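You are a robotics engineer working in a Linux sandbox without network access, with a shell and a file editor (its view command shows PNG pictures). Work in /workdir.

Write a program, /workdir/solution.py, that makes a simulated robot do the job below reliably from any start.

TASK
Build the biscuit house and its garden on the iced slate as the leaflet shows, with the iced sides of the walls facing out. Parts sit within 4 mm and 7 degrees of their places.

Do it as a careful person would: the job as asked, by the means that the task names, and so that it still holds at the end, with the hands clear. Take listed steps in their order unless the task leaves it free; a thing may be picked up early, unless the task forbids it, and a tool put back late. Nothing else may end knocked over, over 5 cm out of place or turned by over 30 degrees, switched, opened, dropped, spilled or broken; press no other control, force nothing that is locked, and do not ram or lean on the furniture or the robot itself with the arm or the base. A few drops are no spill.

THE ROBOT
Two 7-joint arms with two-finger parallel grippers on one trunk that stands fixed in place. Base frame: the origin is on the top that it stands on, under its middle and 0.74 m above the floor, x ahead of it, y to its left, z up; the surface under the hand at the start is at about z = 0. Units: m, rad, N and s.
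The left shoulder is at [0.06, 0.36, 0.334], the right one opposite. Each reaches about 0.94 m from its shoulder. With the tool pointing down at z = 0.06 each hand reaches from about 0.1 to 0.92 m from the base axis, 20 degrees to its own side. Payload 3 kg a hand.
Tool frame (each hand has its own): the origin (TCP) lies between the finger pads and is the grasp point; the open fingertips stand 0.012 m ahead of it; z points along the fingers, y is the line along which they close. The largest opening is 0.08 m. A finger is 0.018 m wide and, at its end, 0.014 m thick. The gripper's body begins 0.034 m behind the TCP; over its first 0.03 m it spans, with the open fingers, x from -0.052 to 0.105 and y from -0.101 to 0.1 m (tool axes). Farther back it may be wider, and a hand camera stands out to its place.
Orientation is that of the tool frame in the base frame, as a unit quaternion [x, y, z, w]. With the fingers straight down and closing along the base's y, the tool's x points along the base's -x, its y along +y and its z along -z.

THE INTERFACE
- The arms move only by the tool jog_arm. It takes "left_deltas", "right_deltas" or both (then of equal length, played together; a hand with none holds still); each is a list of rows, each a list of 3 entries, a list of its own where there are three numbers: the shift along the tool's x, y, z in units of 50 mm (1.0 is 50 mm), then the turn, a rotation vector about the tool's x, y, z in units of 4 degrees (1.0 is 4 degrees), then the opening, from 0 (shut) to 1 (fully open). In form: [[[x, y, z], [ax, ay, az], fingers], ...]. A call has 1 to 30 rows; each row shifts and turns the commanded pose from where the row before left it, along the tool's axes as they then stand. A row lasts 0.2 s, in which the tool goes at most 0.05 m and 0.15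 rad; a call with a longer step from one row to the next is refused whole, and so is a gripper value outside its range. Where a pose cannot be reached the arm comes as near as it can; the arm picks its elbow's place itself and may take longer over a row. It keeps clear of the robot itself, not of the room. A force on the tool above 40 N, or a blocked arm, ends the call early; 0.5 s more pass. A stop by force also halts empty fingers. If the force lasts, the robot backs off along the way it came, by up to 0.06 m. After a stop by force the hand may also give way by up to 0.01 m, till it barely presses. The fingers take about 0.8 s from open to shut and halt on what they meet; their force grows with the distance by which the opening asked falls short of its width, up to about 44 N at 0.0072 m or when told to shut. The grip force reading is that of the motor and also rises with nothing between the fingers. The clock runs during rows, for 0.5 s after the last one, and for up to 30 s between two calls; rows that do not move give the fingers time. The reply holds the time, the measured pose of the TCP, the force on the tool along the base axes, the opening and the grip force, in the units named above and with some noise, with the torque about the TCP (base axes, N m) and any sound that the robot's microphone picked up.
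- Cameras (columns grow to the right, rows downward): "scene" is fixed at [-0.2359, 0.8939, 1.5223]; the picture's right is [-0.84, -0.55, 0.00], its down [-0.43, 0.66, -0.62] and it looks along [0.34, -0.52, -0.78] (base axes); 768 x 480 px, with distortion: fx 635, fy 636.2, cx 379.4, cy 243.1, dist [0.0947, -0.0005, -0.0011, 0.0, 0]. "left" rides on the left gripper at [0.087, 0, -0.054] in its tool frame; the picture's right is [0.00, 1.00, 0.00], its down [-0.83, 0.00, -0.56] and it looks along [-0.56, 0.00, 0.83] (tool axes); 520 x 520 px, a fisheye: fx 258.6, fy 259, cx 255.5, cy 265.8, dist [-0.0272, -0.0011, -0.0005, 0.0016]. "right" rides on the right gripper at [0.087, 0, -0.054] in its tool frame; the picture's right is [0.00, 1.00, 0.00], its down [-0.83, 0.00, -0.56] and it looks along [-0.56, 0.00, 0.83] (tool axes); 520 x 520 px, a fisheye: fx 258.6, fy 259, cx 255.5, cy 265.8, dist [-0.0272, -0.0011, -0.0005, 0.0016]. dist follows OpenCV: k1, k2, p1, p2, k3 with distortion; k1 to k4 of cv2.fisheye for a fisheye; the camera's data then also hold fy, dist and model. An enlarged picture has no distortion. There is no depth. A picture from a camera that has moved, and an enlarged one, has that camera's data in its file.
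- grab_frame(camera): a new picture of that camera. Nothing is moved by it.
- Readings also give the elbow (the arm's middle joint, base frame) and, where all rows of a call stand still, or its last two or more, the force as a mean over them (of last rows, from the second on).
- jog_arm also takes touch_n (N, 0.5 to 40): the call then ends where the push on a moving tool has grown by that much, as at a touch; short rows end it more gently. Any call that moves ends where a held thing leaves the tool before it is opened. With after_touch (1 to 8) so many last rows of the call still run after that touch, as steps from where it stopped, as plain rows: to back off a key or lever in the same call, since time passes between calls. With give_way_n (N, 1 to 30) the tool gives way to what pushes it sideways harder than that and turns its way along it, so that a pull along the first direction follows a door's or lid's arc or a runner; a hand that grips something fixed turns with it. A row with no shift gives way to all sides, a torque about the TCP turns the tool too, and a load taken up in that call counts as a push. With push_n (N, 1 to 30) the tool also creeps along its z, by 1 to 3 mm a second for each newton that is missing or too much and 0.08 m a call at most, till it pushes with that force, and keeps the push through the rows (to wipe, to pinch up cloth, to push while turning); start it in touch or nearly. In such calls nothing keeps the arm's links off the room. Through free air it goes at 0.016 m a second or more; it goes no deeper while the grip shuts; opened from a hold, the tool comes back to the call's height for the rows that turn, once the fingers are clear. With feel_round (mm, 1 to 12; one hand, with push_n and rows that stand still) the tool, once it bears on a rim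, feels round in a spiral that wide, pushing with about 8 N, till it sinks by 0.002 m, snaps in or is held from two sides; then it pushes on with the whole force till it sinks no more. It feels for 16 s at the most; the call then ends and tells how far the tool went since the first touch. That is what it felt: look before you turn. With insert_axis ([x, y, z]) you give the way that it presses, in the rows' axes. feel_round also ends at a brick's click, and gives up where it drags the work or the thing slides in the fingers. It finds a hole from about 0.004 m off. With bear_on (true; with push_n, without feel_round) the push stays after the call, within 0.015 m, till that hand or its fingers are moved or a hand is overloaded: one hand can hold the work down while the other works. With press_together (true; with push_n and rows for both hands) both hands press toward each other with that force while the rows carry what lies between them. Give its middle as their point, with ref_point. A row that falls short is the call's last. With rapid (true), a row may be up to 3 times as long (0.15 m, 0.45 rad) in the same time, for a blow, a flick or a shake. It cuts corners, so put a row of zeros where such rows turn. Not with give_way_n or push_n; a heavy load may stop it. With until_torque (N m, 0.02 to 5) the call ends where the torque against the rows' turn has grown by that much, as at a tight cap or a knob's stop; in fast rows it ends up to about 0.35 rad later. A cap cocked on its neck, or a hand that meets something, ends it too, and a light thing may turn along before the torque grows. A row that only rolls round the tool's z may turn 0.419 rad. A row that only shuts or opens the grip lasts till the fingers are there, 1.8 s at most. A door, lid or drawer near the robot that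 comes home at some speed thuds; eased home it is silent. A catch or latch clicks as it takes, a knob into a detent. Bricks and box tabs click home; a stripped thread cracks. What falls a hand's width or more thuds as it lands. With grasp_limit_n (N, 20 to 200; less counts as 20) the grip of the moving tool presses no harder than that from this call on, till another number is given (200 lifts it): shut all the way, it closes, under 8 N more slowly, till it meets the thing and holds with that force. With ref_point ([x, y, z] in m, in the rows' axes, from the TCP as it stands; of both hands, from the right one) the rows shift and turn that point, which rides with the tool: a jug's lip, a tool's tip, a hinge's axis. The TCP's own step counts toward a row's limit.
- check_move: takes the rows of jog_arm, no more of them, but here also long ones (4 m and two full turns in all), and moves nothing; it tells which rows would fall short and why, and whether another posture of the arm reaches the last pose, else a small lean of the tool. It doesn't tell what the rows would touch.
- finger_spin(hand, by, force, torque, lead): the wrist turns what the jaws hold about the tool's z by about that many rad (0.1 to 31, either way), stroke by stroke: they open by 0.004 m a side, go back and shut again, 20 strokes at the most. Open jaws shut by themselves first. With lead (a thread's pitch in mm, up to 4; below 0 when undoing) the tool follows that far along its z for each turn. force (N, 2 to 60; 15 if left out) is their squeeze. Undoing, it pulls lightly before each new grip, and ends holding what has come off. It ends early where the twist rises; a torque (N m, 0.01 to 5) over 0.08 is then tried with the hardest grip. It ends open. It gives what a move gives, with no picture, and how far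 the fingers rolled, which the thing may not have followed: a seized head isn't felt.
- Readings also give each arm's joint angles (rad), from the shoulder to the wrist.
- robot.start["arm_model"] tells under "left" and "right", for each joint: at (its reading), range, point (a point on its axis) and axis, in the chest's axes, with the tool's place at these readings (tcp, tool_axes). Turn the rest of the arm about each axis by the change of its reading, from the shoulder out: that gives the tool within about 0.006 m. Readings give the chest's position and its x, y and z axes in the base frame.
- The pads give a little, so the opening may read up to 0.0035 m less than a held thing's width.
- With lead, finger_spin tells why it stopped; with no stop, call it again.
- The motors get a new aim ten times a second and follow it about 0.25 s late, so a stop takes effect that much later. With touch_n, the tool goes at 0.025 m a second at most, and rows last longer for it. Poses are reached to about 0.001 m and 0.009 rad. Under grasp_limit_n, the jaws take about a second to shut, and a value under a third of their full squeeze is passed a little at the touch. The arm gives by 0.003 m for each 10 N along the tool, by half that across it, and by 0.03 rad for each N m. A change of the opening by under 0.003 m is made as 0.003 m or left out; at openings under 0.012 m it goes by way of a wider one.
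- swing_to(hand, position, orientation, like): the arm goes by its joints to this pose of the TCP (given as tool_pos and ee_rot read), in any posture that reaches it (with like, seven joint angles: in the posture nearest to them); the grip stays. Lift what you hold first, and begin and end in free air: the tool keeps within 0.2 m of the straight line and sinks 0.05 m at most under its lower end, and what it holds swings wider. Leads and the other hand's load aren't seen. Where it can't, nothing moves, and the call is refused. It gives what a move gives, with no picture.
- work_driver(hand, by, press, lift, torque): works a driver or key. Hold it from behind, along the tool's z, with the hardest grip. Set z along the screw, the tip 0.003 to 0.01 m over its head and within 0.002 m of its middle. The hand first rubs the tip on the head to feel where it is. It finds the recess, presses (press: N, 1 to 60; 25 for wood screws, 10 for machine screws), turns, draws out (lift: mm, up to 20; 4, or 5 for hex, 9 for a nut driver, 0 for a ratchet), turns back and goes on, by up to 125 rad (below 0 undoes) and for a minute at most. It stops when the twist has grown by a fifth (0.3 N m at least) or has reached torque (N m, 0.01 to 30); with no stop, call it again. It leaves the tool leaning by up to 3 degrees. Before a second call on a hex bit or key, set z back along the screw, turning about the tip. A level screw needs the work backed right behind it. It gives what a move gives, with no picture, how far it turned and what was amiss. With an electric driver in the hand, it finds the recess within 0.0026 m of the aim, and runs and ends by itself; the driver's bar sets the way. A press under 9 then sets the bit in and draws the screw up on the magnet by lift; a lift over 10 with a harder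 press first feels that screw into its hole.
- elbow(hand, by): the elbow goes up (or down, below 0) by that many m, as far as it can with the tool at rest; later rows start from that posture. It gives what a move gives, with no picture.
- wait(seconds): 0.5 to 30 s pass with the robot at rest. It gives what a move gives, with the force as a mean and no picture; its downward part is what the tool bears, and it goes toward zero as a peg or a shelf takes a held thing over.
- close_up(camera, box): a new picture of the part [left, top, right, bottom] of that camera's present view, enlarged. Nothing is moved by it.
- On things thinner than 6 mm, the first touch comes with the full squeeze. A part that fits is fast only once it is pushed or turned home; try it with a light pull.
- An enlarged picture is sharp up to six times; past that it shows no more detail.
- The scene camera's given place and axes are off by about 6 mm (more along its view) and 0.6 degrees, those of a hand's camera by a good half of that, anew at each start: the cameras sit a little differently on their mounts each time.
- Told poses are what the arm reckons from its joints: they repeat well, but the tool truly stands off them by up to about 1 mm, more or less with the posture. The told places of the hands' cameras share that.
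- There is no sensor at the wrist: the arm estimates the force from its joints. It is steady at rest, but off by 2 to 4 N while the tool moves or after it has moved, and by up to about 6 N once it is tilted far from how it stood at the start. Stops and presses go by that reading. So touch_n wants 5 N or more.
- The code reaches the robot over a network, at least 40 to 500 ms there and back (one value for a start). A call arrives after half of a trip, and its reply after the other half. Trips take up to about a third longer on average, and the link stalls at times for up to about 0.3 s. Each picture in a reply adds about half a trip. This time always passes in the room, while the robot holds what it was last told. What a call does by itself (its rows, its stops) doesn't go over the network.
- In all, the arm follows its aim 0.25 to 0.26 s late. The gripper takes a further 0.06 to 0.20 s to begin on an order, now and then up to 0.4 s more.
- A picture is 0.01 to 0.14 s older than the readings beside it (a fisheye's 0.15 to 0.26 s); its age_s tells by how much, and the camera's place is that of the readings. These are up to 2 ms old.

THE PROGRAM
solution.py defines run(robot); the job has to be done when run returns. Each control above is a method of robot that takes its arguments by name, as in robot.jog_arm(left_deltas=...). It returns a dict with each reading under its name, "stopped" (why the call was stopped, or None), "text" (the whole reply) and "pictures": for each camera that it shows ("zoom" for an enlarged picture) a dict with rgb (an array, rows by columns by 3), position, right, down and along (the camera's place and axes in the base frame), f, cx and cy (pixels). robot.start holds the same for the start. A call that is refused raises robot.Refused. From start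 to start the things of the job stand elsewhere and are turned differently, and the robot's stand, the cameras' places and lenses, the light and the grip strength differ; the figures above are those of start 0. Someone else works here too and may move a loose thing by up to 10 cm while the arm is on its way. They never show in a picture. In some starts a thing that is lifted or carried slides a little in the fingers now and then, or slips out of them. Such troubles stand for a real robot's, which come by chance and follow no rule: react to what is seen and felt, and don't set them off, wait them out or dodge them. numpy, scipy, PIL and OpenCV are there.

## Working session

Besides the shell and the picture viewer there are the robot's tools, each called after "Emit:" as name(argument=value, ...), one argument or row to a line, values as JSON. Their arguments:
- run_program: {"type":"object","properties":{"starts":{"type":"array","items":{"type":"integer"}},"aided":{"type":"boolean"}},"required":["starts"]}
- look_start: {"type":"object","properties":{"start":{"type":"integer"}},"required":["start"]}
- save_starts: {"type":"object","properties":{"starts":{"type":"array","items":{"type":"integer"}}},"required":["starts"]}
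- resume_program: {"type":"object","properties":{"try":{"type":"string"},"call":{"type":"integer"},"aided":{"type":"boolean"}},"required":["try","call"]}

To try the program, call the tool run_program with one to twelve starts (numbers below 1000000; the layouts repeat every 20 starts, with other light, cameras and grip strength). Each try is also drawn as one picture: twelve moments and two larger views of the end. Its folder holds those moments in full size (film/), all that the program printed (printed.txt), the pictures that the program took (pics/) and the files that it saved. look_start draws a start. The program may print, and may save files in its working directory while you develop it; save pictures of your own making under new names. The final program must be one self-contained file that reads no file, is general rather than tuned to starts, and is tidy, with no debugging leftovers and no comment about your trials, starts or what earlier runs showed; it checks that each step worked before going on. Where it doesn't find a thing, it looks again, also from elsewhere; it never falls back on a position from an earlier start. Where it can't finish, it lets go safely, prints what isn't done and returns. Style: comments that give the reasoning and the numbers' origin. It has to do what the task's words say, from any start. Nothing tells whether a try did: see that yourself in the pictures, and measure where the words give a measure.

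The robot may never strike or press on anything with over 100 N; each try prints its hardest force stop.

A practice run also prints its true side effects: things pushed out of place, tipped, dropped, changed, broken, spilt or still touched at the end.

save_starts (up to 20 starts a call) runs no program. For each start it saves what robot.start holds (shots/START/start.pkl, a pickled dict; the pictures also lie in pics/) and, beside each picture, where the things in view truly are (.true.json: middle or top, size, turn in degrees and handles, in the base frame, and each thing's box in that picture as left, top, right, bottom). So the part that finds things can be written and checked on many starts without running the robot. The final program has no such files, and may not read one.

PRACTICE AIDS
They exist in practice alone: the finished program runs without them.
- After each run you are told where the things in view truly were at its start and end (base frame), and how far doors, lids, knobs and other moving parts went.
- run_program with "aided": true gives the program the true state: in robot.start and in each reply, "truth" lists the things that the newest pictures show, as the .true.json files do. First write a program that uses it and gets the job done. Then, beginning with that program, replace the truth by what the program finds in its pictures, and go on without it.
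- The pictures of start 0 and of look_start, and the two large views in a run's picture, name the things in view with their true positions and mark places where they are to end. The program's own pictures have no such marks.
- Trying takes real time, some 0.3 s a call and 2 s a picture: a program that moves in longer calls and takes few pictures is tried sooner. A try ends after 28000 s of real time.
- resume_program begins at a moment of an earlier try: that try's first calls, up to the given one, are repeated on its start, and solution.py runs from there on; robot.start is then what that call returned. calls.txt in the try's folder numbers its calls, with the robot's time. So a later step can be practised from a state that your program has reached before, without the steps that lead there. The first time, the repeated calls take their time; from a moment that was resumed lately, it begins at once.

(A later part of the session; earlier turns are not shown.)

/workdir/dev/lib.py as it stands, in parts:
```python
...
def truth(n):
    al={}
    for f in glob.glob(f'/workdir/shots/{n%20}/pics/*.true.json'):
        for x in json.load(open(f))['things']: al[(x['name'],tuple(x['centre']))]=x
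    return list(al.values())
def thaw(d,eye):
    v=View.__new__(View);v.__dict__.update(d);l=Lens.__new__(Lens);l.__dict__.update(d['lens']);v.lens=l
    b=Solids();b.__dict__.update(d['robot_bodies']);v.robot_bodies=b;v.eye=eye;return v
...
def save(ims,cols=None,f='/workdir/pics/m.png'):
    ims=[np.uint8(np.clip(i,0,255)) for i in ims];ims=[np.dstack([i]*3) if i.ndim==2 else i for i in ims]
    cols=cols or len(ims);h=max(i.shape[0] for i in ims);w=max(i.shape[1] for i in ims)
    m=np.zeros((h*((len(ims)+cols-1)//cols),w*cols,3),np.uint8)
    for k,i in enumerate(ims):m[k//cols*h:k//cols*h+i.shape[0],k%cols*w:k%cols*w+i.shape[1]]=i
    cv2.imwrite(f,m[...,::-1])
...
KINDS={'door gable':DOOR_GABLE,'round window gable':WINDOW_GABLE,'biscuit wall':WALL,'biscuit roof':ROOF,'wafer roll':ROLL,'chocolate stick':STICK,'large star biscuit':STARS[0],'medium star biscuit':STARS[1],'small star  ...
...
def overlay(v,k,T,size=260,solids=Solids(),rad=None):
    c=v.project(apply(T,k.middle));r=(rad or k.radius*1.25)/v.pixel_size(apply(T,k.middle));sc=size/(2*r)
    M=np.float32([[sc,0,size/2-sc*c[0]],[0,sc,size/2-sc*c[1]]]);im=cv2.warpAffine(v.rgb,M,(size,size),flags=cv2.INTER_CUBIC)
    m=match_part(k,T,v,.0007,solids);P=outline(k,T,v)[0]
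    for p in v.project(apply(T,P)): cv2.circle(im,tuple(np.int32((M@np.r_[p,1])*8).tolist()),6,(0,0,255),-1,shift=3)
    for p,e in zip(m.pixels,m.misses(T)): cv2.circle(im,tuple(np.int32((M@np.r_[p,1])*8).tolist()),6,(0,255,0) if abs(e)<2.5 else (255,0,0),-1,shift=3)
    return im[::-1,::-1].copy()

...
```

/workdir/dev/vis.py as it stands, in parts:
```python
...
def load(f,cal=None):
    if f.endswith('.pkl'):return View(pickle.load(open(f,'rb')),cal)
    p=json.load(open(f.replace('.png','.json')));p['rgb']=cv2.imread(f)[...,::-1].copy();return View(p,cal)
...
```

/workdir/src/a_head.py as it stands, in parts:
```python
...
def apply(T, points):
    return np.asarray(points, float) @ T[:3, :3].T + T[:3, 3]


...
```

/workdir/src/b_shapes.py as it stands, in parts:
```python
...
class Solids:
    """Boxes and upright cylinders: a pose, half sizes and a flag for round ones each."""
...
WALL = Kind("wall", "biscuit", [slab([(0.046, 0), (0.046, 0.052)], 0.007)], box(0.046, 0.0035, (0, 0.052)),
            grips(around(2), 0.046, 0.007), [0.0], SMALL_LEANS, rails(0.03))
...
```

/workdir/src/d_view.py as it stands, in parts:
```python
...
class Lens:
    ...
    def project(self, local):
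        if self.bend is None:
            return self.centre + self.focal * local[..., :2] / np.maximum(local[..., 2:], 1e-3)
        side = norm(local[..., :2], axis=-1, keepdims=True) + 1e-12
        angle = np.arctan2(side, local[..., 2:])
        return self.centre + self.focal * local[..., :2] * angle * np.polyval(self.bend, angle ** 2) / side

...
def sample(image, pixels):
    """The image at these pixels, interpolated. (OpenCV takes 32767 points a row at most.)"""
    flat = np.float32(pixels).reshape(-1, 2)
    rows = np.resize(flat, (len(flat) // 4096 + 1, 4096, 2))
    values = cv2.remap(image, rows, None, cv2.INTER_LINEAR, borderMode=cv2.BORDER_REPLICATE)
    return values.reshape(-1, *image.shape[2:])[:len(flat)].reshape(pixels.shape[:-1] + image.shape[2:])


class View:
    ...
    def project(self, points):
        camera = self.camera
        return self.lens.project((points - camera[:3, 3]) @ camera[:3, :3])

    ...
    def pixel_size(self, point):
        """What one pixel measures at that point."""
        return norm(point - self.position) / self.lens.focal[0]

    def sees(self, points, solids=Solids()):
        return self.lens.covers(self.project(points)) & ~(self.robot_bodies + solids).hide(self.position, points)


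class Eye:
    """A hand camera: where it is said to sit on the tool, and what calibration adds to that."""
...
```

```bash
cd /workdir && cat runs/011_start3/log.txt | cut -c1-220
```

```text
  30 calibrated left [0.71 0.79 0.89] [0.3443 0.0446 0.    ] -92.37
  58 calibrated right [0.82 0.92 0.87] [ 0.344  0.045 -0.   ] -92.39
  58 fit medium star 0.67 [ 0.28   -0.2928  0.0094] True
  58 fit door gable 0.66 [0.4582 0.3929 0.009 ] True
  58 fit door gable 0.65 [0.393  0.3954 0.0093] True
  58 fit wall 0.64 [0.4535 0.264  0.0091] True
  58 fit large star 0.64 [ 0.281  -0.1382  0.0095] True
  58 fit wafer roll 0.63 [0.2564 0.3934 0.0166] True
  58 fit small star 0.61 [ 0.2797 -0.2319  0.0093] True
  58 fit chocolate stick 0.61 [ 0.46   -0.3448  0.0095] True
  58 fit wall 0.54 [0.3883 0.2665 0.0095] True
  58 fit tiny star 0.52 [ 0.2598 -0.3505  0.0098] True
  58 fit fence 0.5 [0.3239 0.4337 0.0091] True
  58 fit fence 0.49 [0.3213 0.3539 0.0093] True
  58 fit door gable 0.49 [0.3929 0.3976 0.0102] False
  58 fit roof 0.49 [ 0.4201 -0.2601  0.0184] True
  58 fit roof 0.49 [ 0.4201 -0.1651  0.0184] True
  58 fit meringue tip 0.44 [ 0.3273 -0.1978  0.0111] True
  58 fit snowman 0.42 [0.3508 0.3099 0.0108] True
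  58 fit fence 0.24 [0.2585 0.3623 0.0111] False
  58 fit snowman 0.24 [0.0789 0.4395 0.0091] False
  58 fit wafer roll 0.22 [0.258  0.4339 0.0168] False
  58 fit wall 0.21 [0.3948 0.3915 0.0102] False
  58 fit wafer roll 0.19 [0.3233 0.3993 0.0165] False
  58 fit fence 0.19 [0.2592 0.4274 0.01  ] False
  58 fit wall 0.18 [0.3913 0.3359 0.0098] False
  58 fit fence 0.17 [0.2593 0.4041 0.0101] False
  58 fit snowman 0.16 [0.0531 0.2671 0.0129] False
  58 fit wafer roll 0.16 [0.2545 0.3382 0.0168] False
  58 fit tiny star 0.16 [ 0.2962 -0.1418  0.0099] False
  58 fit medium star 0.15 [ 0.2767 -0.1349  0.0131] False
  58 fit tiny star 0.14 [ 0.2717 -0.1509  0.01  ] False
  58 fit chocolate stick 0.14 [ 0.3991 -0.187   0.0101] False
  58 fit tiny star 0.14 [ 0.2651 -0.1357  0.0101] False
  58 fit snowman 0.14 [ 0.0344 -0.44    0.0102] False
  58 fit small star 0.13 [ 0.2757 -0.2957  0.0172] False
  58 fit tiny star 0.13 [ 0.2746 -0.2285  0.0149] False
  58 fit wall 0.12 [0.4654 0.3875 0.0107] False
  58 fit small star 0.09 [ 0.2754 -0.129   0.0126] False
  58 fit small star 0.08 [ 0.286  -0.1446  0.0176] False
  58 fit medium star 0.07 [ 0.2774 -0.2364  0.0112] False
  58 fit wafer roll 0.07 [0.3261 0.4688 0.0168] False
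  58 fit large star 0.07 [ 0.2768 -0.2967  0.0102] False
  58 fit small star 0.07 [ 0.2609 -0.3547  0.0118] False
  58 fit roof 0.06 [ 0.4958 -0.1648  0.018 ] False
  58 fit door gable 0.06 [0.4177 0.2613 0.0102] False
  58 fit roof 0.05 [ 0.485  -0.26    0.0178] False
  58 fit chocolate stick 0.05 [0.5441 0.3137 0.0107] False
  58 fit wafer roll 0.05 [0.3206 0.3211 0.0171] False
  58 fit roof 0.05 [ 0.3605 -0.26    0.0182] False
  58 fit wall 0.04 [0.4631 0.4336 0.0101] False
  58 fit roof 0.04 [ 0.3456 -0.1647  0.0178] False
  58 fit wall 0.04 [0.4428 0.4009 0.0099] False
  58 fit door gable 0.03 [0.4406 0.3239 0.0098] False
  58 fit medium star 0.03 [ 0.2682 -0.3548  0.01  ] False
  58 fit large star 0.03 [ 0.2809 -0.2229  0.0099] False
  58 fit door gable 0.03 [0.4476 0.4482 0.01  ] False
  58 fit fence 0.03 [0.5076 0.1034 0.01  ] False
  58 fit large star 0.02 [ 0.2473 -0.3566  0.0101] False
  58 fit door gable 0.0 [0.452 0.446 0.01 ] False
  58 fit chocolate stick 0.0 [0.08  0.557 0.01 ] False
  58 fit chocolate stick 0.0 [0.074 0.578 0.01 ] False
  58 fit chocolate stick 0.0 [0.053 0.548 0.01 ] False
  58 icing door gable [[0.0, 0.0], [0.14, 0.0]]
  58 icing door gable [[0.0, 0.0], [0.04, 0.1]]
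  58 icing wall [[0.0, 0.0], [0.29, 0.0]]
  58 icing wall [[0.0, 0.0], [0.31, 0.0]]
  58 PLAN round window gable left 0.11 [-0.0 -0.0 81.5 -180.0 0.0 0.0]
  61  confirm round window gable 0.8 0.96 [-0.4 -0.6 -0.1 -0.1 -0.0 -0.0]
  68  grip 0.0058 0.007 [0.2 0.0 0.7 -0.2 0.1 0.1]
  74   slate 0.73 [-0.7 -0.3 -0.5 0.1 -0.1 -0.1]
  75   held [(249, 308, np.float64(0.77)), (59, 106, np.float64(0.56)), (120, 121, np.float64(0.93))] [0.8, 0.5, 0.2, -0.2, 0.0, 0.1, 0.2, 0.3, -0.7, -0.7, -0.1, -0.2]
  78   slate 0.74 [-0.7 -1.1 -0.1 0.2 -0.1 -0.0]
  79   held [(135, 219, np.float64(0.61)), (47, 98, np.float64(0.47)), (157, 166, np.float64(0.84))] [0.9, 1.8, 0.3, -0.0, -0.0, 0.1, 1.9, 0.2, 1.8, 1.3, 1.3, 0.6]
  81   slate 0.74 [-0.8 -1.6 -0.0 0.1 -0.0 -0.1]
  82   held [(132, 226, np.float64(0.58)), (46, 96, np.float64(0.48)), (155, 168, np.float64(0.83))] [0.8, 1.5, 0.1, -0.0, -0.0, 0.1, 0.4, -0.2, 0.0, 0.2, 0.2, 0.2]
  84    STOP jog_arm left stopped in row 9 (left hand): the force on the tool changed by as much as was asked; the commanded pose now lies on the row's line, as far along as the tool got F [-0.4, 1.7, -0.4] gap 0.0058
  84 stopped left stopped in row 9 (left hand): the force on the tool changed by as much as was asked; the commanded pose now lies on the row's line, as far along as the tool got [-0.0001  0.0002  0.007 ]
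  85   slate 0.74 [-0.6 -1.3 0.0 0.1 -0.0 -0.1]
  86   held [(126, 220, np.float64(0.57)), (56, 106, np.float64(0.5)), (106, 109, np.float64(0.9))] [0.8, 1.3, 0.3, -0.0, 0.0, 0.0, -2.7, 0.2, -0.8, -0.7, -1.2, -1.1]
  86  seated round window gable [-3.9 -0.7 7.5 -0.3 1.2 1.0] [0.008  0.0287]
  89   slate 0.73 [-0.8 -1.2 -0.1 0.1 -0.0 -0.0]
  90   held [(132, 223, np.float64(0.59)), (44, 98, np.float64(0.45)), (160, 168, np.float64(0.94))] [0.7, 1.2, -0.1, -0.0, 0.0, 0.1, 1.6, -0.3, 0.3, 0.7, 0.4, 0.2]
  96    STOP jog_arm left stopped in row 9 (left hand): the force on the tool changed by as much as was asked; the commanded pose now lies on the row's line, as far along as the tool got F [-1.2, 1.1, 1.2] gap 0.0058
  96 stopped left stopped in row 9 (left hand): the force on the tool changed by as much as was asked; the commanded pose now lies on the row's line, as far along as the tool got [-0.0006 -0.0002  0.0074]
  97   slate 0.74 [-0.8 -1.1 0.1 0.0 -0.0 -0.1]
  98   held [(131, 216, np.float64(0.6)), (55, 108, np.float64(0.45)), (107, 111, np.float64(0.94))] [0.8, 1.1, 0.1, -0.0, 0.0, 0.1, -1.3, 0.2, -0.4, -0.8, -0.4, -0.2]
  98  seated round window gable [-1.9 -0.7 7.5 -0.7 0.2 0.4] [0.0077 0.0142]
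 101   slate 0.74 [-0.6 -1.0 -0.0 0.0 -0.0 -0.1]
 102   held [(135, 223, np.float64(0.61)), (45, 100, np.float64(0.45)), (159, 168, np.float64(0.92))] [0.5, 0.8, -0.1, 0.1, 0.1, 0.1, 0.6, -0.3, -0.4, 0.7, 0.6, 0.1]
 108    STOP jog_arm left stopped in row 8 (left hand): the force on the tool changed by as much as was asked; the commanded pose now lies on the row's line, as far along as the tool got F [-0.7, 2.6, 0.0] gap 0.0058
 108 stopped left stopped in row 8 (left hand): the force on the tool changed by as much as was asked; the commanded pose now lies on the row's line, as far along as the tool got [ 0.0006 -0.001   0.0086]
 109   slate 0.74 [-0.6 -0.6 0.1 -0.0 -0.1 -0.1]
 110   held [(132, 216, np.float64(0.6)), (41, 102, np.float64(0.33)), (111, 114, np.float64(0.94))] [0.6, 0.8, 0.1, -0.0, 0.0, 0.1, -1.5, 1.3, -0.1, -0.2, -0.5, -0.5]
 110  seated round window gable [-2.9 -1.2 8.6 0.3 0.2 0.8] [0.0091 0.0151]
 113   slate 0.73 [-0.7 -0.9 -0.1 0.0 -0.0 -0.1]
 114   held [(134, 220, np.float64(0.6)), (43, 99, np.float64(0.37)), (161, 170, np.float64(0.88))] [0.6, 1.0, 0.0, -0.1, 0.0, 0.1, 1.0, -0.1, -0.4, 0.6, 0.3, 0.3]
 116   slate 0.74 [-0.6 -1.1 -0.1 0.0 -0.0 -0.1]
 117   held [(133, 221, np.float64(0.59)), (45, 101, np.float64(0.41)), (162, 171, np.float64(0.86))] [0.9, 1.1, 0.0, -0.0, 0.0, 0.1, -0.2, -0.0, -0.2, -0.2, 0.0, 0.0]
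 124   slate 0.74 [-0.9 -1.0 0.1 0.0 -0.0 -0.1]
 125   held [(121, 202, np.float64(0.58)), (45, 101, np.float64(0.38)), (104, 107, np.float64(0.93))] [0.5, 1.0, 0.1, -0.0, 0.0, 0.1, -0.5, -0.2, 0.7, -0.2, -0.3, -0.3]
 125  seated round window gable [-1.0 0.2 0.0 -0.1 0.1 0.1] [0.0009 0.0032]
 129   slate 0.74 [-0.5 -1.1 -0.2 0.0 -0.0 -0.1]
 130  remeasure round window gable 0.46 0.78 [0.9 -0.0 -0.9 0.1 -0.3 -0.2]
 130  DONE round window gable [-0.1 0.2 -0.9 0.0 -0.2 -0.1] [0.001  0.0031]
 130 PLAN door gable right 0.24 [0.6 -0.0 82.9 -179.3 0.0 15.7]
 137  confirm door gable 0.8 1.0 [0.2 -0.8 -0.6 -0.1 -0.0 0.0]
 140  grip 0.006 0.007 [0.5 0.5 -0.2 -0.5 0.1 0.2]
 149   slate 0.6 [-0.3 -1.9 -0.8 -0.1 0.2 -0.1]
 150   held [(242, 243, np.float64(1.0)), (52, 91, np.float64(0.57)), (152, 167, np.float64(0.86))] [0.1, 0.9, -0.2, 0.0, -0.1, 0.0, 0.2, 1.0, -0.2, -0.0, -0.0, 0.4]
 153   slate 0.61 [0.4 -1.1 -0.3 -0.1 0.0 0.0]
 154   held [(118, 146, np.float64(0.8)), (44, 123, np.float64(0.3)), (187, 192, np.float64(0.95))] [-0.6, 1.2, 0.5, -0.0, -0.0, -0.1, -0.4, -0.0, 0.7, -1.9, 0.4, -0.2]
 160    STOP jog_arm right stopped in row 8 (right hand): the force on the tool changed by as much as was asked; the commanded pose now lies on the row's line, as far along as the tool got F [0.1, 0.7, -0.7] gap 0.006
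 160 stopped right stopped in row 8 (right hand): the force on the tool changed by as much as was asked; the commanded pose now lies on the row's line, as far along as the tool got [-0.0001 -0.0002  0.0095]
 161   slate 0.62 [0.7 -1.2 -0.6 0.0 0.0 0.0]
 162   held [(111, 140, np.float64(0.79)), (77, 100, np.float64(0.75)), (126, 133, np.float64(0.9))] [-0.4, 1.4, 0.6, -0.0, 0.0, -0.0, 0.3, -0.7, 0.1, 0.3, 0.2, 0.3]
 162  seated door gable [0.6 0.6 9.4 0.1 -0.3 -0.3] [0.0094 0.0072]
 165   slate 0.63 [0.4 -1.3 -0.5 0.0 0.0 0.0]
 166   held [(115, 144, np.float64(0.8)), (80, 104, np.float64(0.64)), (185, 191, np.float64(0.96))] [-0.5, 1.3, 0.2, -0.0, -0.0, -0.1, -0.3, 0.6, 0.0, -0.3, 0.1, -0.5]
 172    STOP jog_arm right stopped in row 7 (right hand): the force on the tool changed by as much as was asked; the commanded pose now lies on the row's line, as far along as the tool got F [0.6, 0.8, 1.3] gap 0.006
 172 stopped right stopped in row 7 (right hand): the force on the tool changed by as much as was asked; the commanded pose now lies on the row's line, as far along as the tool got [0.     0.0002 0.0094]
 173   slate 0.66 [0.4 -1.2 -0.2 0.0 0.0 0.1]
 174   held [(112, 141, np.float64(0.79)), (69, 104, np.float64(0.62)), (131, 137, np.float64(0.89))] [-0.3, 1.1, 0.5, -0.0, -0.0, -0.1, -0.1, -0.6, -0.4, 0.2, 0.2, 0.8]
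 174  seated door gable [-0.1 1.1 9.4 0.3 -0.2 -1.0] [0.0095 0.0176]
 177   slate 0.63 [0.3 -1.1 -0.6 0.0 0.0 0.0]
 178   held [(142, 170, np.float64(0.83)), (79, 128, np.float64(0.62)), (185, 189, np.float64(0.97))] [-0.5, 1.1, 0.6, -0.0, -0.0, -0.0, -0.1, 0.6, -0.0, 0.4, 0.1, -0.5]
 184    STOP jog_arm right stopped in row 7 (right hand): the force on the tool changed by as much as was asked; the commanded pose now lies on the row's line, as far along as the tool got F [-0.4, 1.0, 0.7] gap 0.006
 184 stopped right stopped in row 7 (right hand): the force on the tool changed by as much as was asked; the commanded pose now lies on the row's line, as far along as the tool got [ 0.0008 -0.0005  0.0095]
 185   slate 0.61 [0.6 -1.1 -0.6 0.0 0.0 0.0]
 186   held [(111, 140, np.float64(0.79)), (70, 90, np.float64(0.71)), (150, 177, np.float64(0.8))] [-0.4, 1.4, 0.7, -0.0, 0.0, -0.1, 0.3, -0.2, 0.4, -0.1, 0.5, -0.3]
 186  seated door gable [1.2 0.6 9.1 -0.1 -0.5 0.2] [0.0091 0.0102]
 189   slate 0.62 [0.2 -1.5 -0.6 -0.0 0.0 0.0]
 190   held [(115, 144, np.float64(0.8)), (86, 104, np.float64(0.71)), (183, 189, np.float64(0.95))] [-0.7, 1.2, 0.3, -0.0, -0.1, -0.0, 0.1, -0.1, 0.5, -0.7, -0.1, 0.1]
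 196    STOP jog_arm right stopped in row 10 (right hand): the force on the tool changed by as much as was asked; the commanded pose now lies on the row's line, as far along as the tool got F [-0.2, 0.3, 0.0] gap 0.006
 196 stopped right stopped in row 10 (right hand): the force on the tool changed by as much as was asked; the commanded pose now lies on the row's line, as far along as the tool got [-0.0013 -0.0003  0.0067]
 197   slate 0.62 [0.8 -1.3 -0.4 0.0 0.1 0.0]
 198   held [(107, 136, np.float64(0.79)), (77, 99, np.float64(0.74)), (125, 130, np.float64(0.92))] [-0.4, 1.2, 0.4, -0.0, 0.0, -0.1, -0.1, -0.2, -0.4, 0.3, -0.2, 0.6]
 198  seated door gable [0.1 -0.8 7.0 0.2 -0.2 -0.4] [0.0071 0.0085]
 201   slate 0.62 [0.3 -1.2 -0.4 0.0 -0.0 0.1]
 202   held [(118, 144, np.float64(0.8)), (61, 128, np.float64(0.4)), (184, 191, np.float64(0.96))] [-0.8, 1.3, 0.3, 0.0, -0.1, -0.1, 0.1, 0.2, 0.6, 0.1, 0.1, -0.1]
 209   slate 0.62 [0.9 -1.2 -0.3 -0.0 0.1 0.1]
 210   held [(106, 136, np.float64(0.78)), (33, 70, np.float64(0.46)), (119, 124, np.float64(0.86))] [-0.4, 1.1, 0.4, -0.0, 0.0, -0.1, -0.2, -0.6, -0.8, 0.9, -0.1, -0.3]
 210  seated door gable [-0.1 1.9 1.2 1.1 -0.2 0.1] [0.0016 0.0199]
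 214   slate 0.61 [0.4 -1.1 -0.4 0.0 0.0 0.0]
 215  remeasure door gable 0.64 0.88 [0.2 -0.3 -1.5 -0.6 0.1 -0.2]
 215  DONE door gable [0.2 1.7 -0.3 0.5 -0.1 -0.1] [0.0013 0.0086]
 215 PLAN wall right 0.19 [0.0 -0.0 49.5 -180.0 0.0 0.0]
 223  confirm wall 0.86 1.0 [-0.5 -1.0 -0.1 0.1 -0.1 0.0]
 229  grip 0.006 0.007 [0.2 0.5 -0.0 0.2 -0.0 -0.1]
 235   slate 0.72 [1.0 0.4 0.3 -0.1 -0.0 0.0]
 236   held [(270, 304, np.float64(0.87)), (68, 128, np.float64(0.48)), (134, 136, np.float64(0.99))] [-0.7, -0.5, -0.1, 0.0, -0.0, 0.1, -0.1, 1.1, -0.0, 0.0, -0.0, -0.9]
 240   slate 0.79 [0.8 0.6 0.2 -0.0 0.1 -0.0]
 241   held [(153, 227, np.float64(0.65)), (22, 63, np.float64(0.35)), (73, 106, np.float64(0.67))] [-0.3, -0.7, 0.1, -0.0, -0.0, -0.0, 0.3, 0.1, 0.5, -1.6, -0.2, 0.8]
 241   held [(153, 227, np.float64(0.65)), (18, 61, np.float64(0.3)), (74, 107, np.float64(0.67))] [-0.2, -0.7, 0.2, -0.0, 0.0, -0.0, -1.7, 0.0, 3.6, -1.6, 5.4, 1.2]
 248   slate 0.79 [0.1 0.8 0.1 0.0 0.0 0.0]
 249   held [(181, 204, np.float64(0.71)), (21, 41, np.float64(0.51)), (20, 23, np.float64(0.87))] [-0.0, -1.1, -0.0, -0.0, -0.0, -0.0, 0.4, -0.1, -0.2, -0.1, -0.3, -0.0]
 249  seated wall [0.8 -0.4 0.5 -0.2 0.2 0.0] [0.0011 0.0049]
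 253   slate 0.75 [0.2 1.0 0.0 0.0 0.0 0.0]
 254  remeasure wall 0.35 0.81 [0.3 1.8 -0.6 0.2 -0.1 -0.0]
 254  DONE wall [1.1 1.4 -0.2 -0.0 0.1 -0.0] [0.0019 0.0027]
 254 PLAN wall right 0.19 [0.0 -0.0 49.5 -180.0 0.0 0.0]
 259  confirm wall 0.86 0.98 [-0.5 -1.1 0.3 0.2 0.2 0.3]
 262  grip 0.0056 0.007 [0.2 0.1 -0.0 -0.2 -0.3 0.0]
 268   slate 0.76 [0.3 0.8 -0.5 -0.1 -0.1 -0.0]
 269   held [(281, 281, np.float64(1.0)), (75, 126, np.float64(0.54)), (136, 136, np.float64(0.99))] [-1.0, -0.3, -0.2, 0.0, -0.1, 0.0, 0.1, 0.4, 0.3, 0.2, 0.0, -0.6]
 273   slate 0.8 [1.5 0.3 0.1 -0.0 0.1 -0.0]
 274   held [(136, 161, np.float64(0.84)), (43, 61, np.float64(0.67)), (88, 108, np.float64(0.81))] [-1.5, -0.3, 0.4, 0.0, -0.0, 0.1, 0.8, 0.1, 0.3, 1.1, 0.6, 1.2]
 281   slate 0.77 [1.9 0.3 -0.8 0.0 0.0 -0.1]
 282   held [(103, 104, np.float64(0.99)), (52, 58, np.float64(0.69)), (21, 21, np.float64(1.0))] [-2.3, -0.5, -0.0, -0.0, -0.0, 0.1, 0.4, -0.6, 1.2, -0.2, -1.2, -0.6]
 282  seated wall [-0.5 0.6 -0.5 -0.0 1.1 0.5] [0.0008 0.0205]
 286   slate 0.79 [1.8 0.6 0.6 0.0 0.0 -0.0]
 287  remeasure wall 0.47 0.9 [-0.2 -0.2 0.4 0.7 -0.7 -0.3]
 287  DONE wall [-0.7 0.4 -0.0 0.6 0.4 0.2] [0.0005 0.0133]
 287 PLAN roof left 0.2 [0.0 -0.0 20.5 166.3 68.9 -0.0]
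 290    STOP swing_to right stopped (right hand): the arm was blocked; the commanded pose is now the measured one F [-0.1, 0.7, -0.8] gap 0.0156
 291    STOP swing_to right stopped (right hand): the arm was blocked; the commanded pose is now the measured one F [0.1, 1.7, -0.2] gap 0.0156
 295  confirm roof 0.69 1.0 [0.1 -1.2 -0.0 0.3 0.4 -0.0]
 302  grip 0.016 0.018 [-0.2 -0.3 -0.5 0.1 -0.0 -0.1]
 307    STOP swing_to right stopped (right hand): the arm was blocked; the commanded pose is now the measured one F [-0.3, 1.5, -0.4] gap 0.08
 311   slate 0.65 [0.2 -1.8 0.1 0.2 0.0 -0.0]
 312   held [(124, 142, np.float64(0.87)), (103, 170, np.float64(0.57)), (101, 161, np.float64(0.5))] [-0.4, 2.3, 0.7, -0.1, -0.1, -0.0, -1.6, 0.8, 0.9, -0.6, -0.2, 1.0]
 312   held [(123, 142, np.float64(0.86)), (107, 169, np.float64(0.6)), (103, 162, np.float64(0.5))] [-0.2, 2.3, 0.6, -0.0, -0.1, -0.0, -3.7, 0.1, 3.3, -1.0, 0.3, 1.0]
 315   slate 0.7 [0.2 -2.1 -0.6 0.1 -0.1 0.1]
 316   held [(55, 84, np.float64(0.64)), (108, 171, np.float64(0.62)), (132, 142, np.float64(0.9))] [-2.1, 1.8, 0.9, 0.0, -0.1, 0.1, -1.6, 0.8, 2.2, 2.3, -1.7, 0.4]
 318   slate 0.72 [2.2 -1.7 -0.8 0.0 0.0 -0.0]
 319   held [(49, 86, np.float64(0.56)), (116, 171, np.float64(0.66)), (135, 144, np.float64(0.93))] [-1.9, 1.4, 1.0, 0.1, -0.0, 0.2, -0.2, 0.5, -0.1, 0.6, -0.2, 0.2]
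 326   slate 0.72 [1.9 -1.2 -0.9 -0.0 0.0 -0.2]
 327   held [(45, 76, np.float64(0.59)), (97, 155, np.float64(0.6)), (134, 137, np.float64(0.94))] [-2.1, 1.4, 0.8, 0.1, -0.1, 0.1, -0.5, 0.1, 0.5, -0.4, -0.0, -0.3]
 327  seated roof [-0.7 -0.1 -0.4 0.0 -0.2 0.3] [0.0008 0.006 ]
 331   slate 0.7 [2.0 -1.6 -0.8 -0.1 0.1 -0.1]
 332  remeasure roof 0.18 0.66 [1.5 1.2 -1.6 -0.1 -0.2 -0.6]
 332  DONE roof [0.6 1.2 -2.1 -0.1 -0.5 -0.3] [0.0025 0.01  ]
 332 PLAN roof right 0.15 [0.0 0.0 20.5 127.3 127.3 -0.0]
 338  confirm roof 0.79 1.0 [0.3 0.1 1.5 0.3 0.1 0.0]
 345  grip 0.0164 0.018 [0.0 -0.5 0.6 -0.0 0.2 0.2]
 350 TROUBLE the left hand finds no place to watch from
 350 END real 855 cpu 90
```

View /workdir/runs/011_start3/film.png

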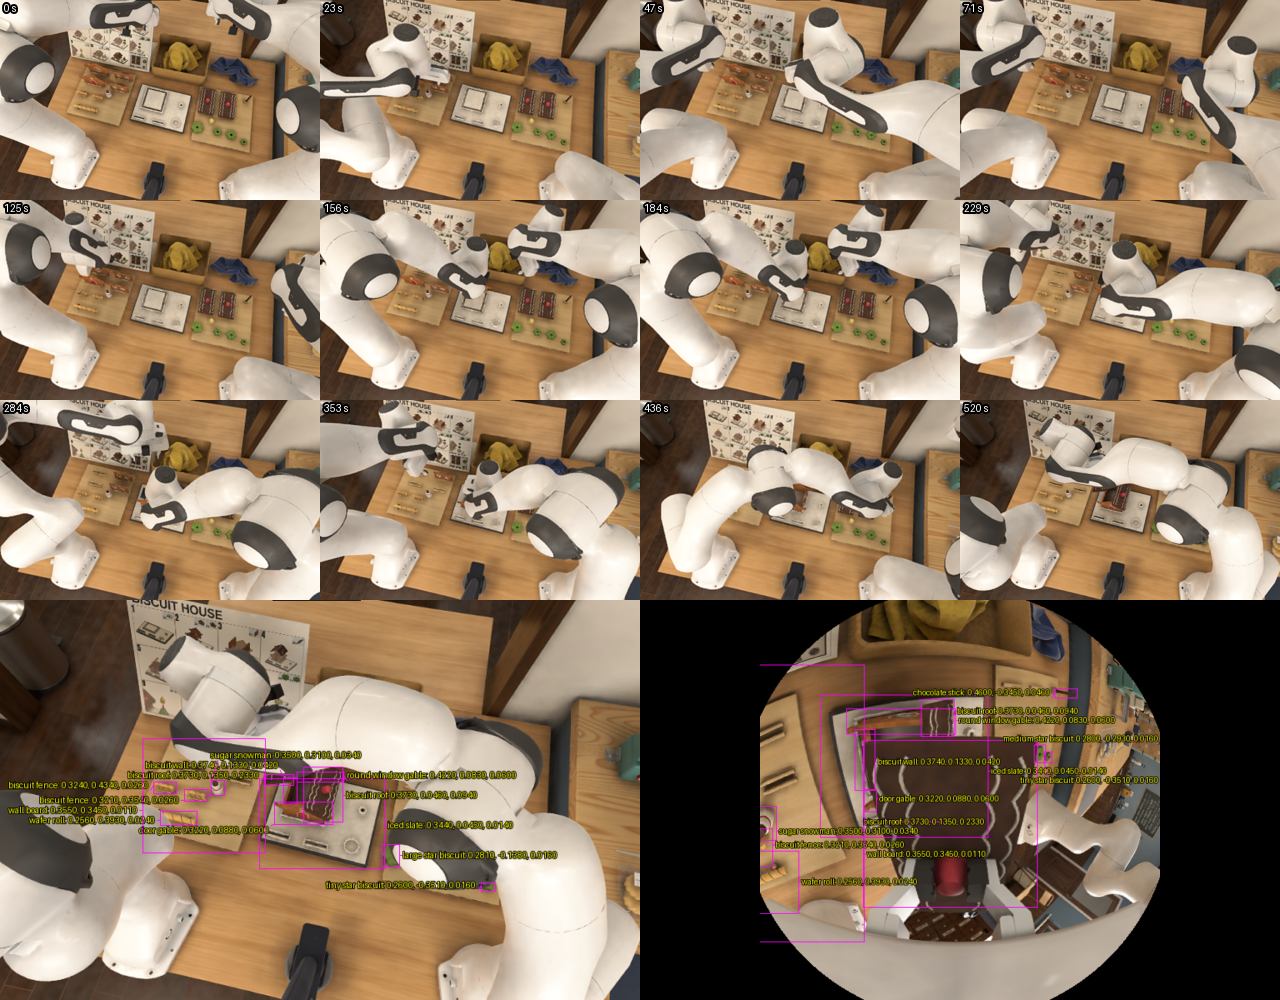

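```bash
cd /workdir/dev && cat >> lib.py <<'E'

ALLK={k.name:k for k in KINDS.values()}
def kept(run,call,tag=''):
    f=sorted(glob.glob('/workdir/runs/%s*/k/%04d_%s*.pkl'%(run,call,tag)))[0]
    tag,name,pose,vs,sol=pickle.load(open(f,'rb'));out=[]
    for d in vs:
        e=Eye.__new__(Eye);e.__dict__.update(d['eye']);v=thaw(d,e);v.rgb=cv2.imdecode(d['rgb'],1);out.append(v)
    S=Solids();S.__dict__.update(sol);return ALLK[name],pose,out,S
def dots(im,M,px,col,r=6):
    for p in px:
        if abs(p).max()<3000: cv2.circle(im,tuple(np.int32((M@np.r_[p,1])*8).tolist()),r,col,-1,shift=3)
def rect(half,z,mid=(0,0),n=40):
    t=np.linspace(-1,1,n);o=np.ones(n);return np.c_[np.r_[np.c_[t,o],np.c_[t,-o],np.c_[o,t],np.c_[-o,t]]*half+mid,np.full(4*n,z)]
def crop(v,c,rad,size):
    p=v.project(c);r=rad/v.pixel_size(c);sc=size/(2*r);M=np.float32([[sc,0,size/2-sc*p[0]],[0,sc,size/2-sc*p[1]]])
    return cv2.warpAffine(v.rgb,M,(size,size),flags=cv2.INTER_CUBIC),M
def ov(run,call,tag='',size=520,rad=None):
    k,T,vs,S=kept(run,call,tag);return [overlay(v,k,T,size,S,rad) for v in vs]
E
python -c "
from lib import *
save(ov('011',82)+ov('011',86)+ov('011',154)+ov('011',162),4)"
```

```text
(no output)
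```

View /workdir/pics/m.png

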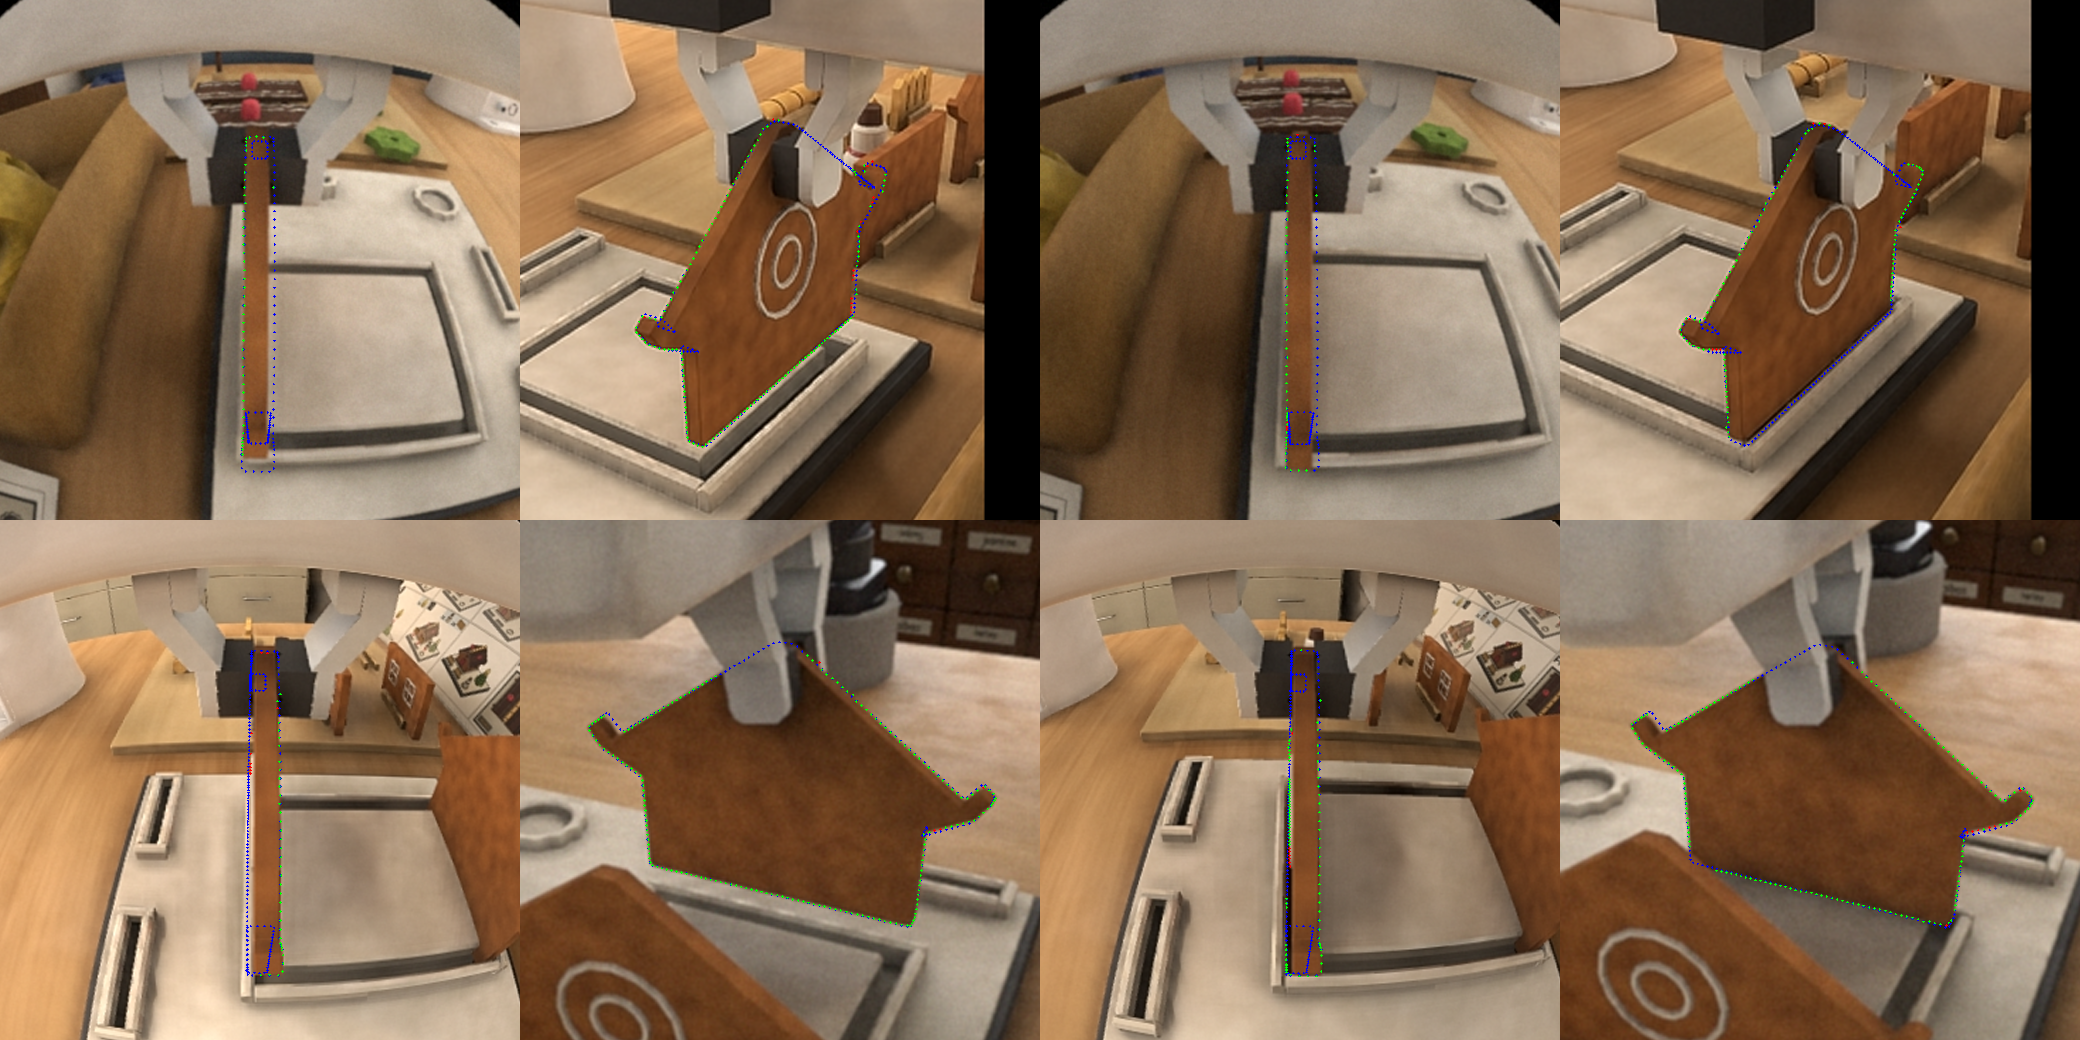

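```bash
cd /workdir/dev && python -c "
from lib import *
for x in truth(3):print(x['name'],x['size'],x.get('foot_top_z'))
ims=[]
for c in(75,150,236,269):
    k,T,vs,S=kept('011',c);v=vs[0]
    P=np.array([(-.03,0,.0693),(-.04,0,.0623),(-.05,0,.0553)]) if k is not WALL else np.array([(-.02,0,.052),(-.03,0,.052),(-.04,0,.052)])
    o=[]
    for p in P:
        ys=np.arange(-.007,.007,.00005);px=v.project(apply(T,p+np.outer(ys,Y)));g=np.abs(np.gradient(cv2.GaussianBlur(sample(np.float32(v.rgb),px).sum(1)[:,None],(1,0),0,sigmaY=4)[:,0]))
        a,b=ys[np.argmax(g*(ys<-.001))],ys[np.argmax(g*(ys>.001))];o.append((round(a*1000,2),round(b*1000,2),round((b-a)*1000,2)))
    print(k.name,[tuple(map(float,q)) for q in o],(inv(v.tool)@T)[:3,3])
"
```

```text
iced slate [0.26, 0.2, 0.028] [0.0, 0.028]
door gable [0.14, 0.007, 0.088] [0.01, 0.098]
biscuit wall [0.092, 0.007, 0.052] [0.01, 0.062]
biscuit roof [0.07, 0.132, 0.026] [0.018, 0.044]
biscuit fence [0.05, 0.006, 0.032] [0.01, 0.042]
round window gable [0.14, 0.007, 0.088] [0.01, 0.098]
biscuit wall [0.092, 0.007, 0.052] [0.01, 0.062]
biscuit roof [0.07, 0.132, 0.026] [0.018, 0.044]
biscuit fence [0.05, 0.006, 0.032] [0.01, 0.042]
wafer roll [0.014, 0.12, 0.014] [0.016, 0.032]
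sugar snowman [0.027, 0.027, 0.048] [0.01, 0.058]
chocolate stick [0.008, 0.008, 0.072] [0.01, 0.082]
large star biscuit [0.05, 0.05, 0.011] [0.01, 0.021]
medium star biscuit [0.042, 0.042, 0.011] [0.01, 0.021]
small star biscuit [0.033, 0.033, 0.011] [0.01, 0.021]
tiny star biscuit [0.025, 0.025, 0.011] [0.01, 0.021]
round window gable [(-4.1, 3.85, 7.95), (-4.25, 4.7, 8.95), (-4.15, 5.0, 9.15)] [-0.0003  0.0008  0.08  ]
door gable [(-3.3, 5.8, 9.1), (-2.95, 5.85, 8.8), (-3.1, 6.5, 9.6)] [0.013  0.0003 0.0815]
wall [(-1.7, 4.15, 5.85), (-1.65, 4.5, 6.15), (-1.85, 4.4, 6.25)] [-0.0004  0.0012  0.0492]
wall [(-3.65, 3.4, 7.05), (-2.4, 3.6, 6.0), (-2.35, 4.0, 6.35)] [0.     0.0001 0.0495]
```

```bash
cd /workdir/dev && python -c "
from lib import *
ims=[]
for c in(75,150,236,269):
    k,T,vs,S=kept('011',c);v=vs[0];s=np.sign(apply(inv(T),v.position)[0])
    P=np.array([(.02,0,.0762),(.03,0,.0693),(.04,0,.0623),(.05,0,.0553)]) if k is not WALL else np.array([(.02,0,.052),(.03,0,.052),(.04,0,.052)])
    o=[]
    for p in P*[s,1,1]:
        ys=np.arange(-.006,.006,.00005);px=v.project(apply(T,p+np.outer(ys,Y)));g=np.abs(np.gradient(cv2.GaussianBlur(sample(np.float32(v.rgb),px)[:,2:],(1,0),0,sigmaY=4)[:,0]))
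        a,b=ys[np.argmax(g*(ys<-.001))],ys[np.argmax(g*(ys>.001))];o.append((round(a*1000,2),round(b*1000,2),round((b-a)*1000,2)))
    print(k.name,[tuple(map(float,q)) for q in o],(inv(v.tool)@T)[:3,3])
k,T,vs,S=kept('011',58,'survey')
for v in vs:
    if v.lens.bend is None and v.sees(np.array([[.39,.39,.05]]))[0]:ims.append(crop(v,np.array([.425,.39,.04]),.07,520)[0][::-1,::-1])
save(ims[:4],4)
"
```

```text
round window gable [(-3.55, 2.0, 5.55), (-5.2, 2.05, 7.25), (-3.45, 2.15, 5.6), (-3.6, 2.15, 5.75)] [-0.0003  0.0008  0.08  ]
door gable [(-4.85, 3.45, 8.3), (-2.3, 3.45, 5.75), (-2.35, 3.55, 5.9), (-2.05, 3.5, 5.55)] [0.013  0.0003 0.0815]
wall [(-2.65, 3.75, 6.4), (-3.3, 3.4, 6.7), (-3.05, 3.4, 6.45)] [-0.0004  0.0012  0.0492]
wall [(-3.3, 2.85, 6.15), (-3.6, 2.75, 6.35), (-3.65, 3.95, 7.6)] [0.     0.0001 0.0495]
```

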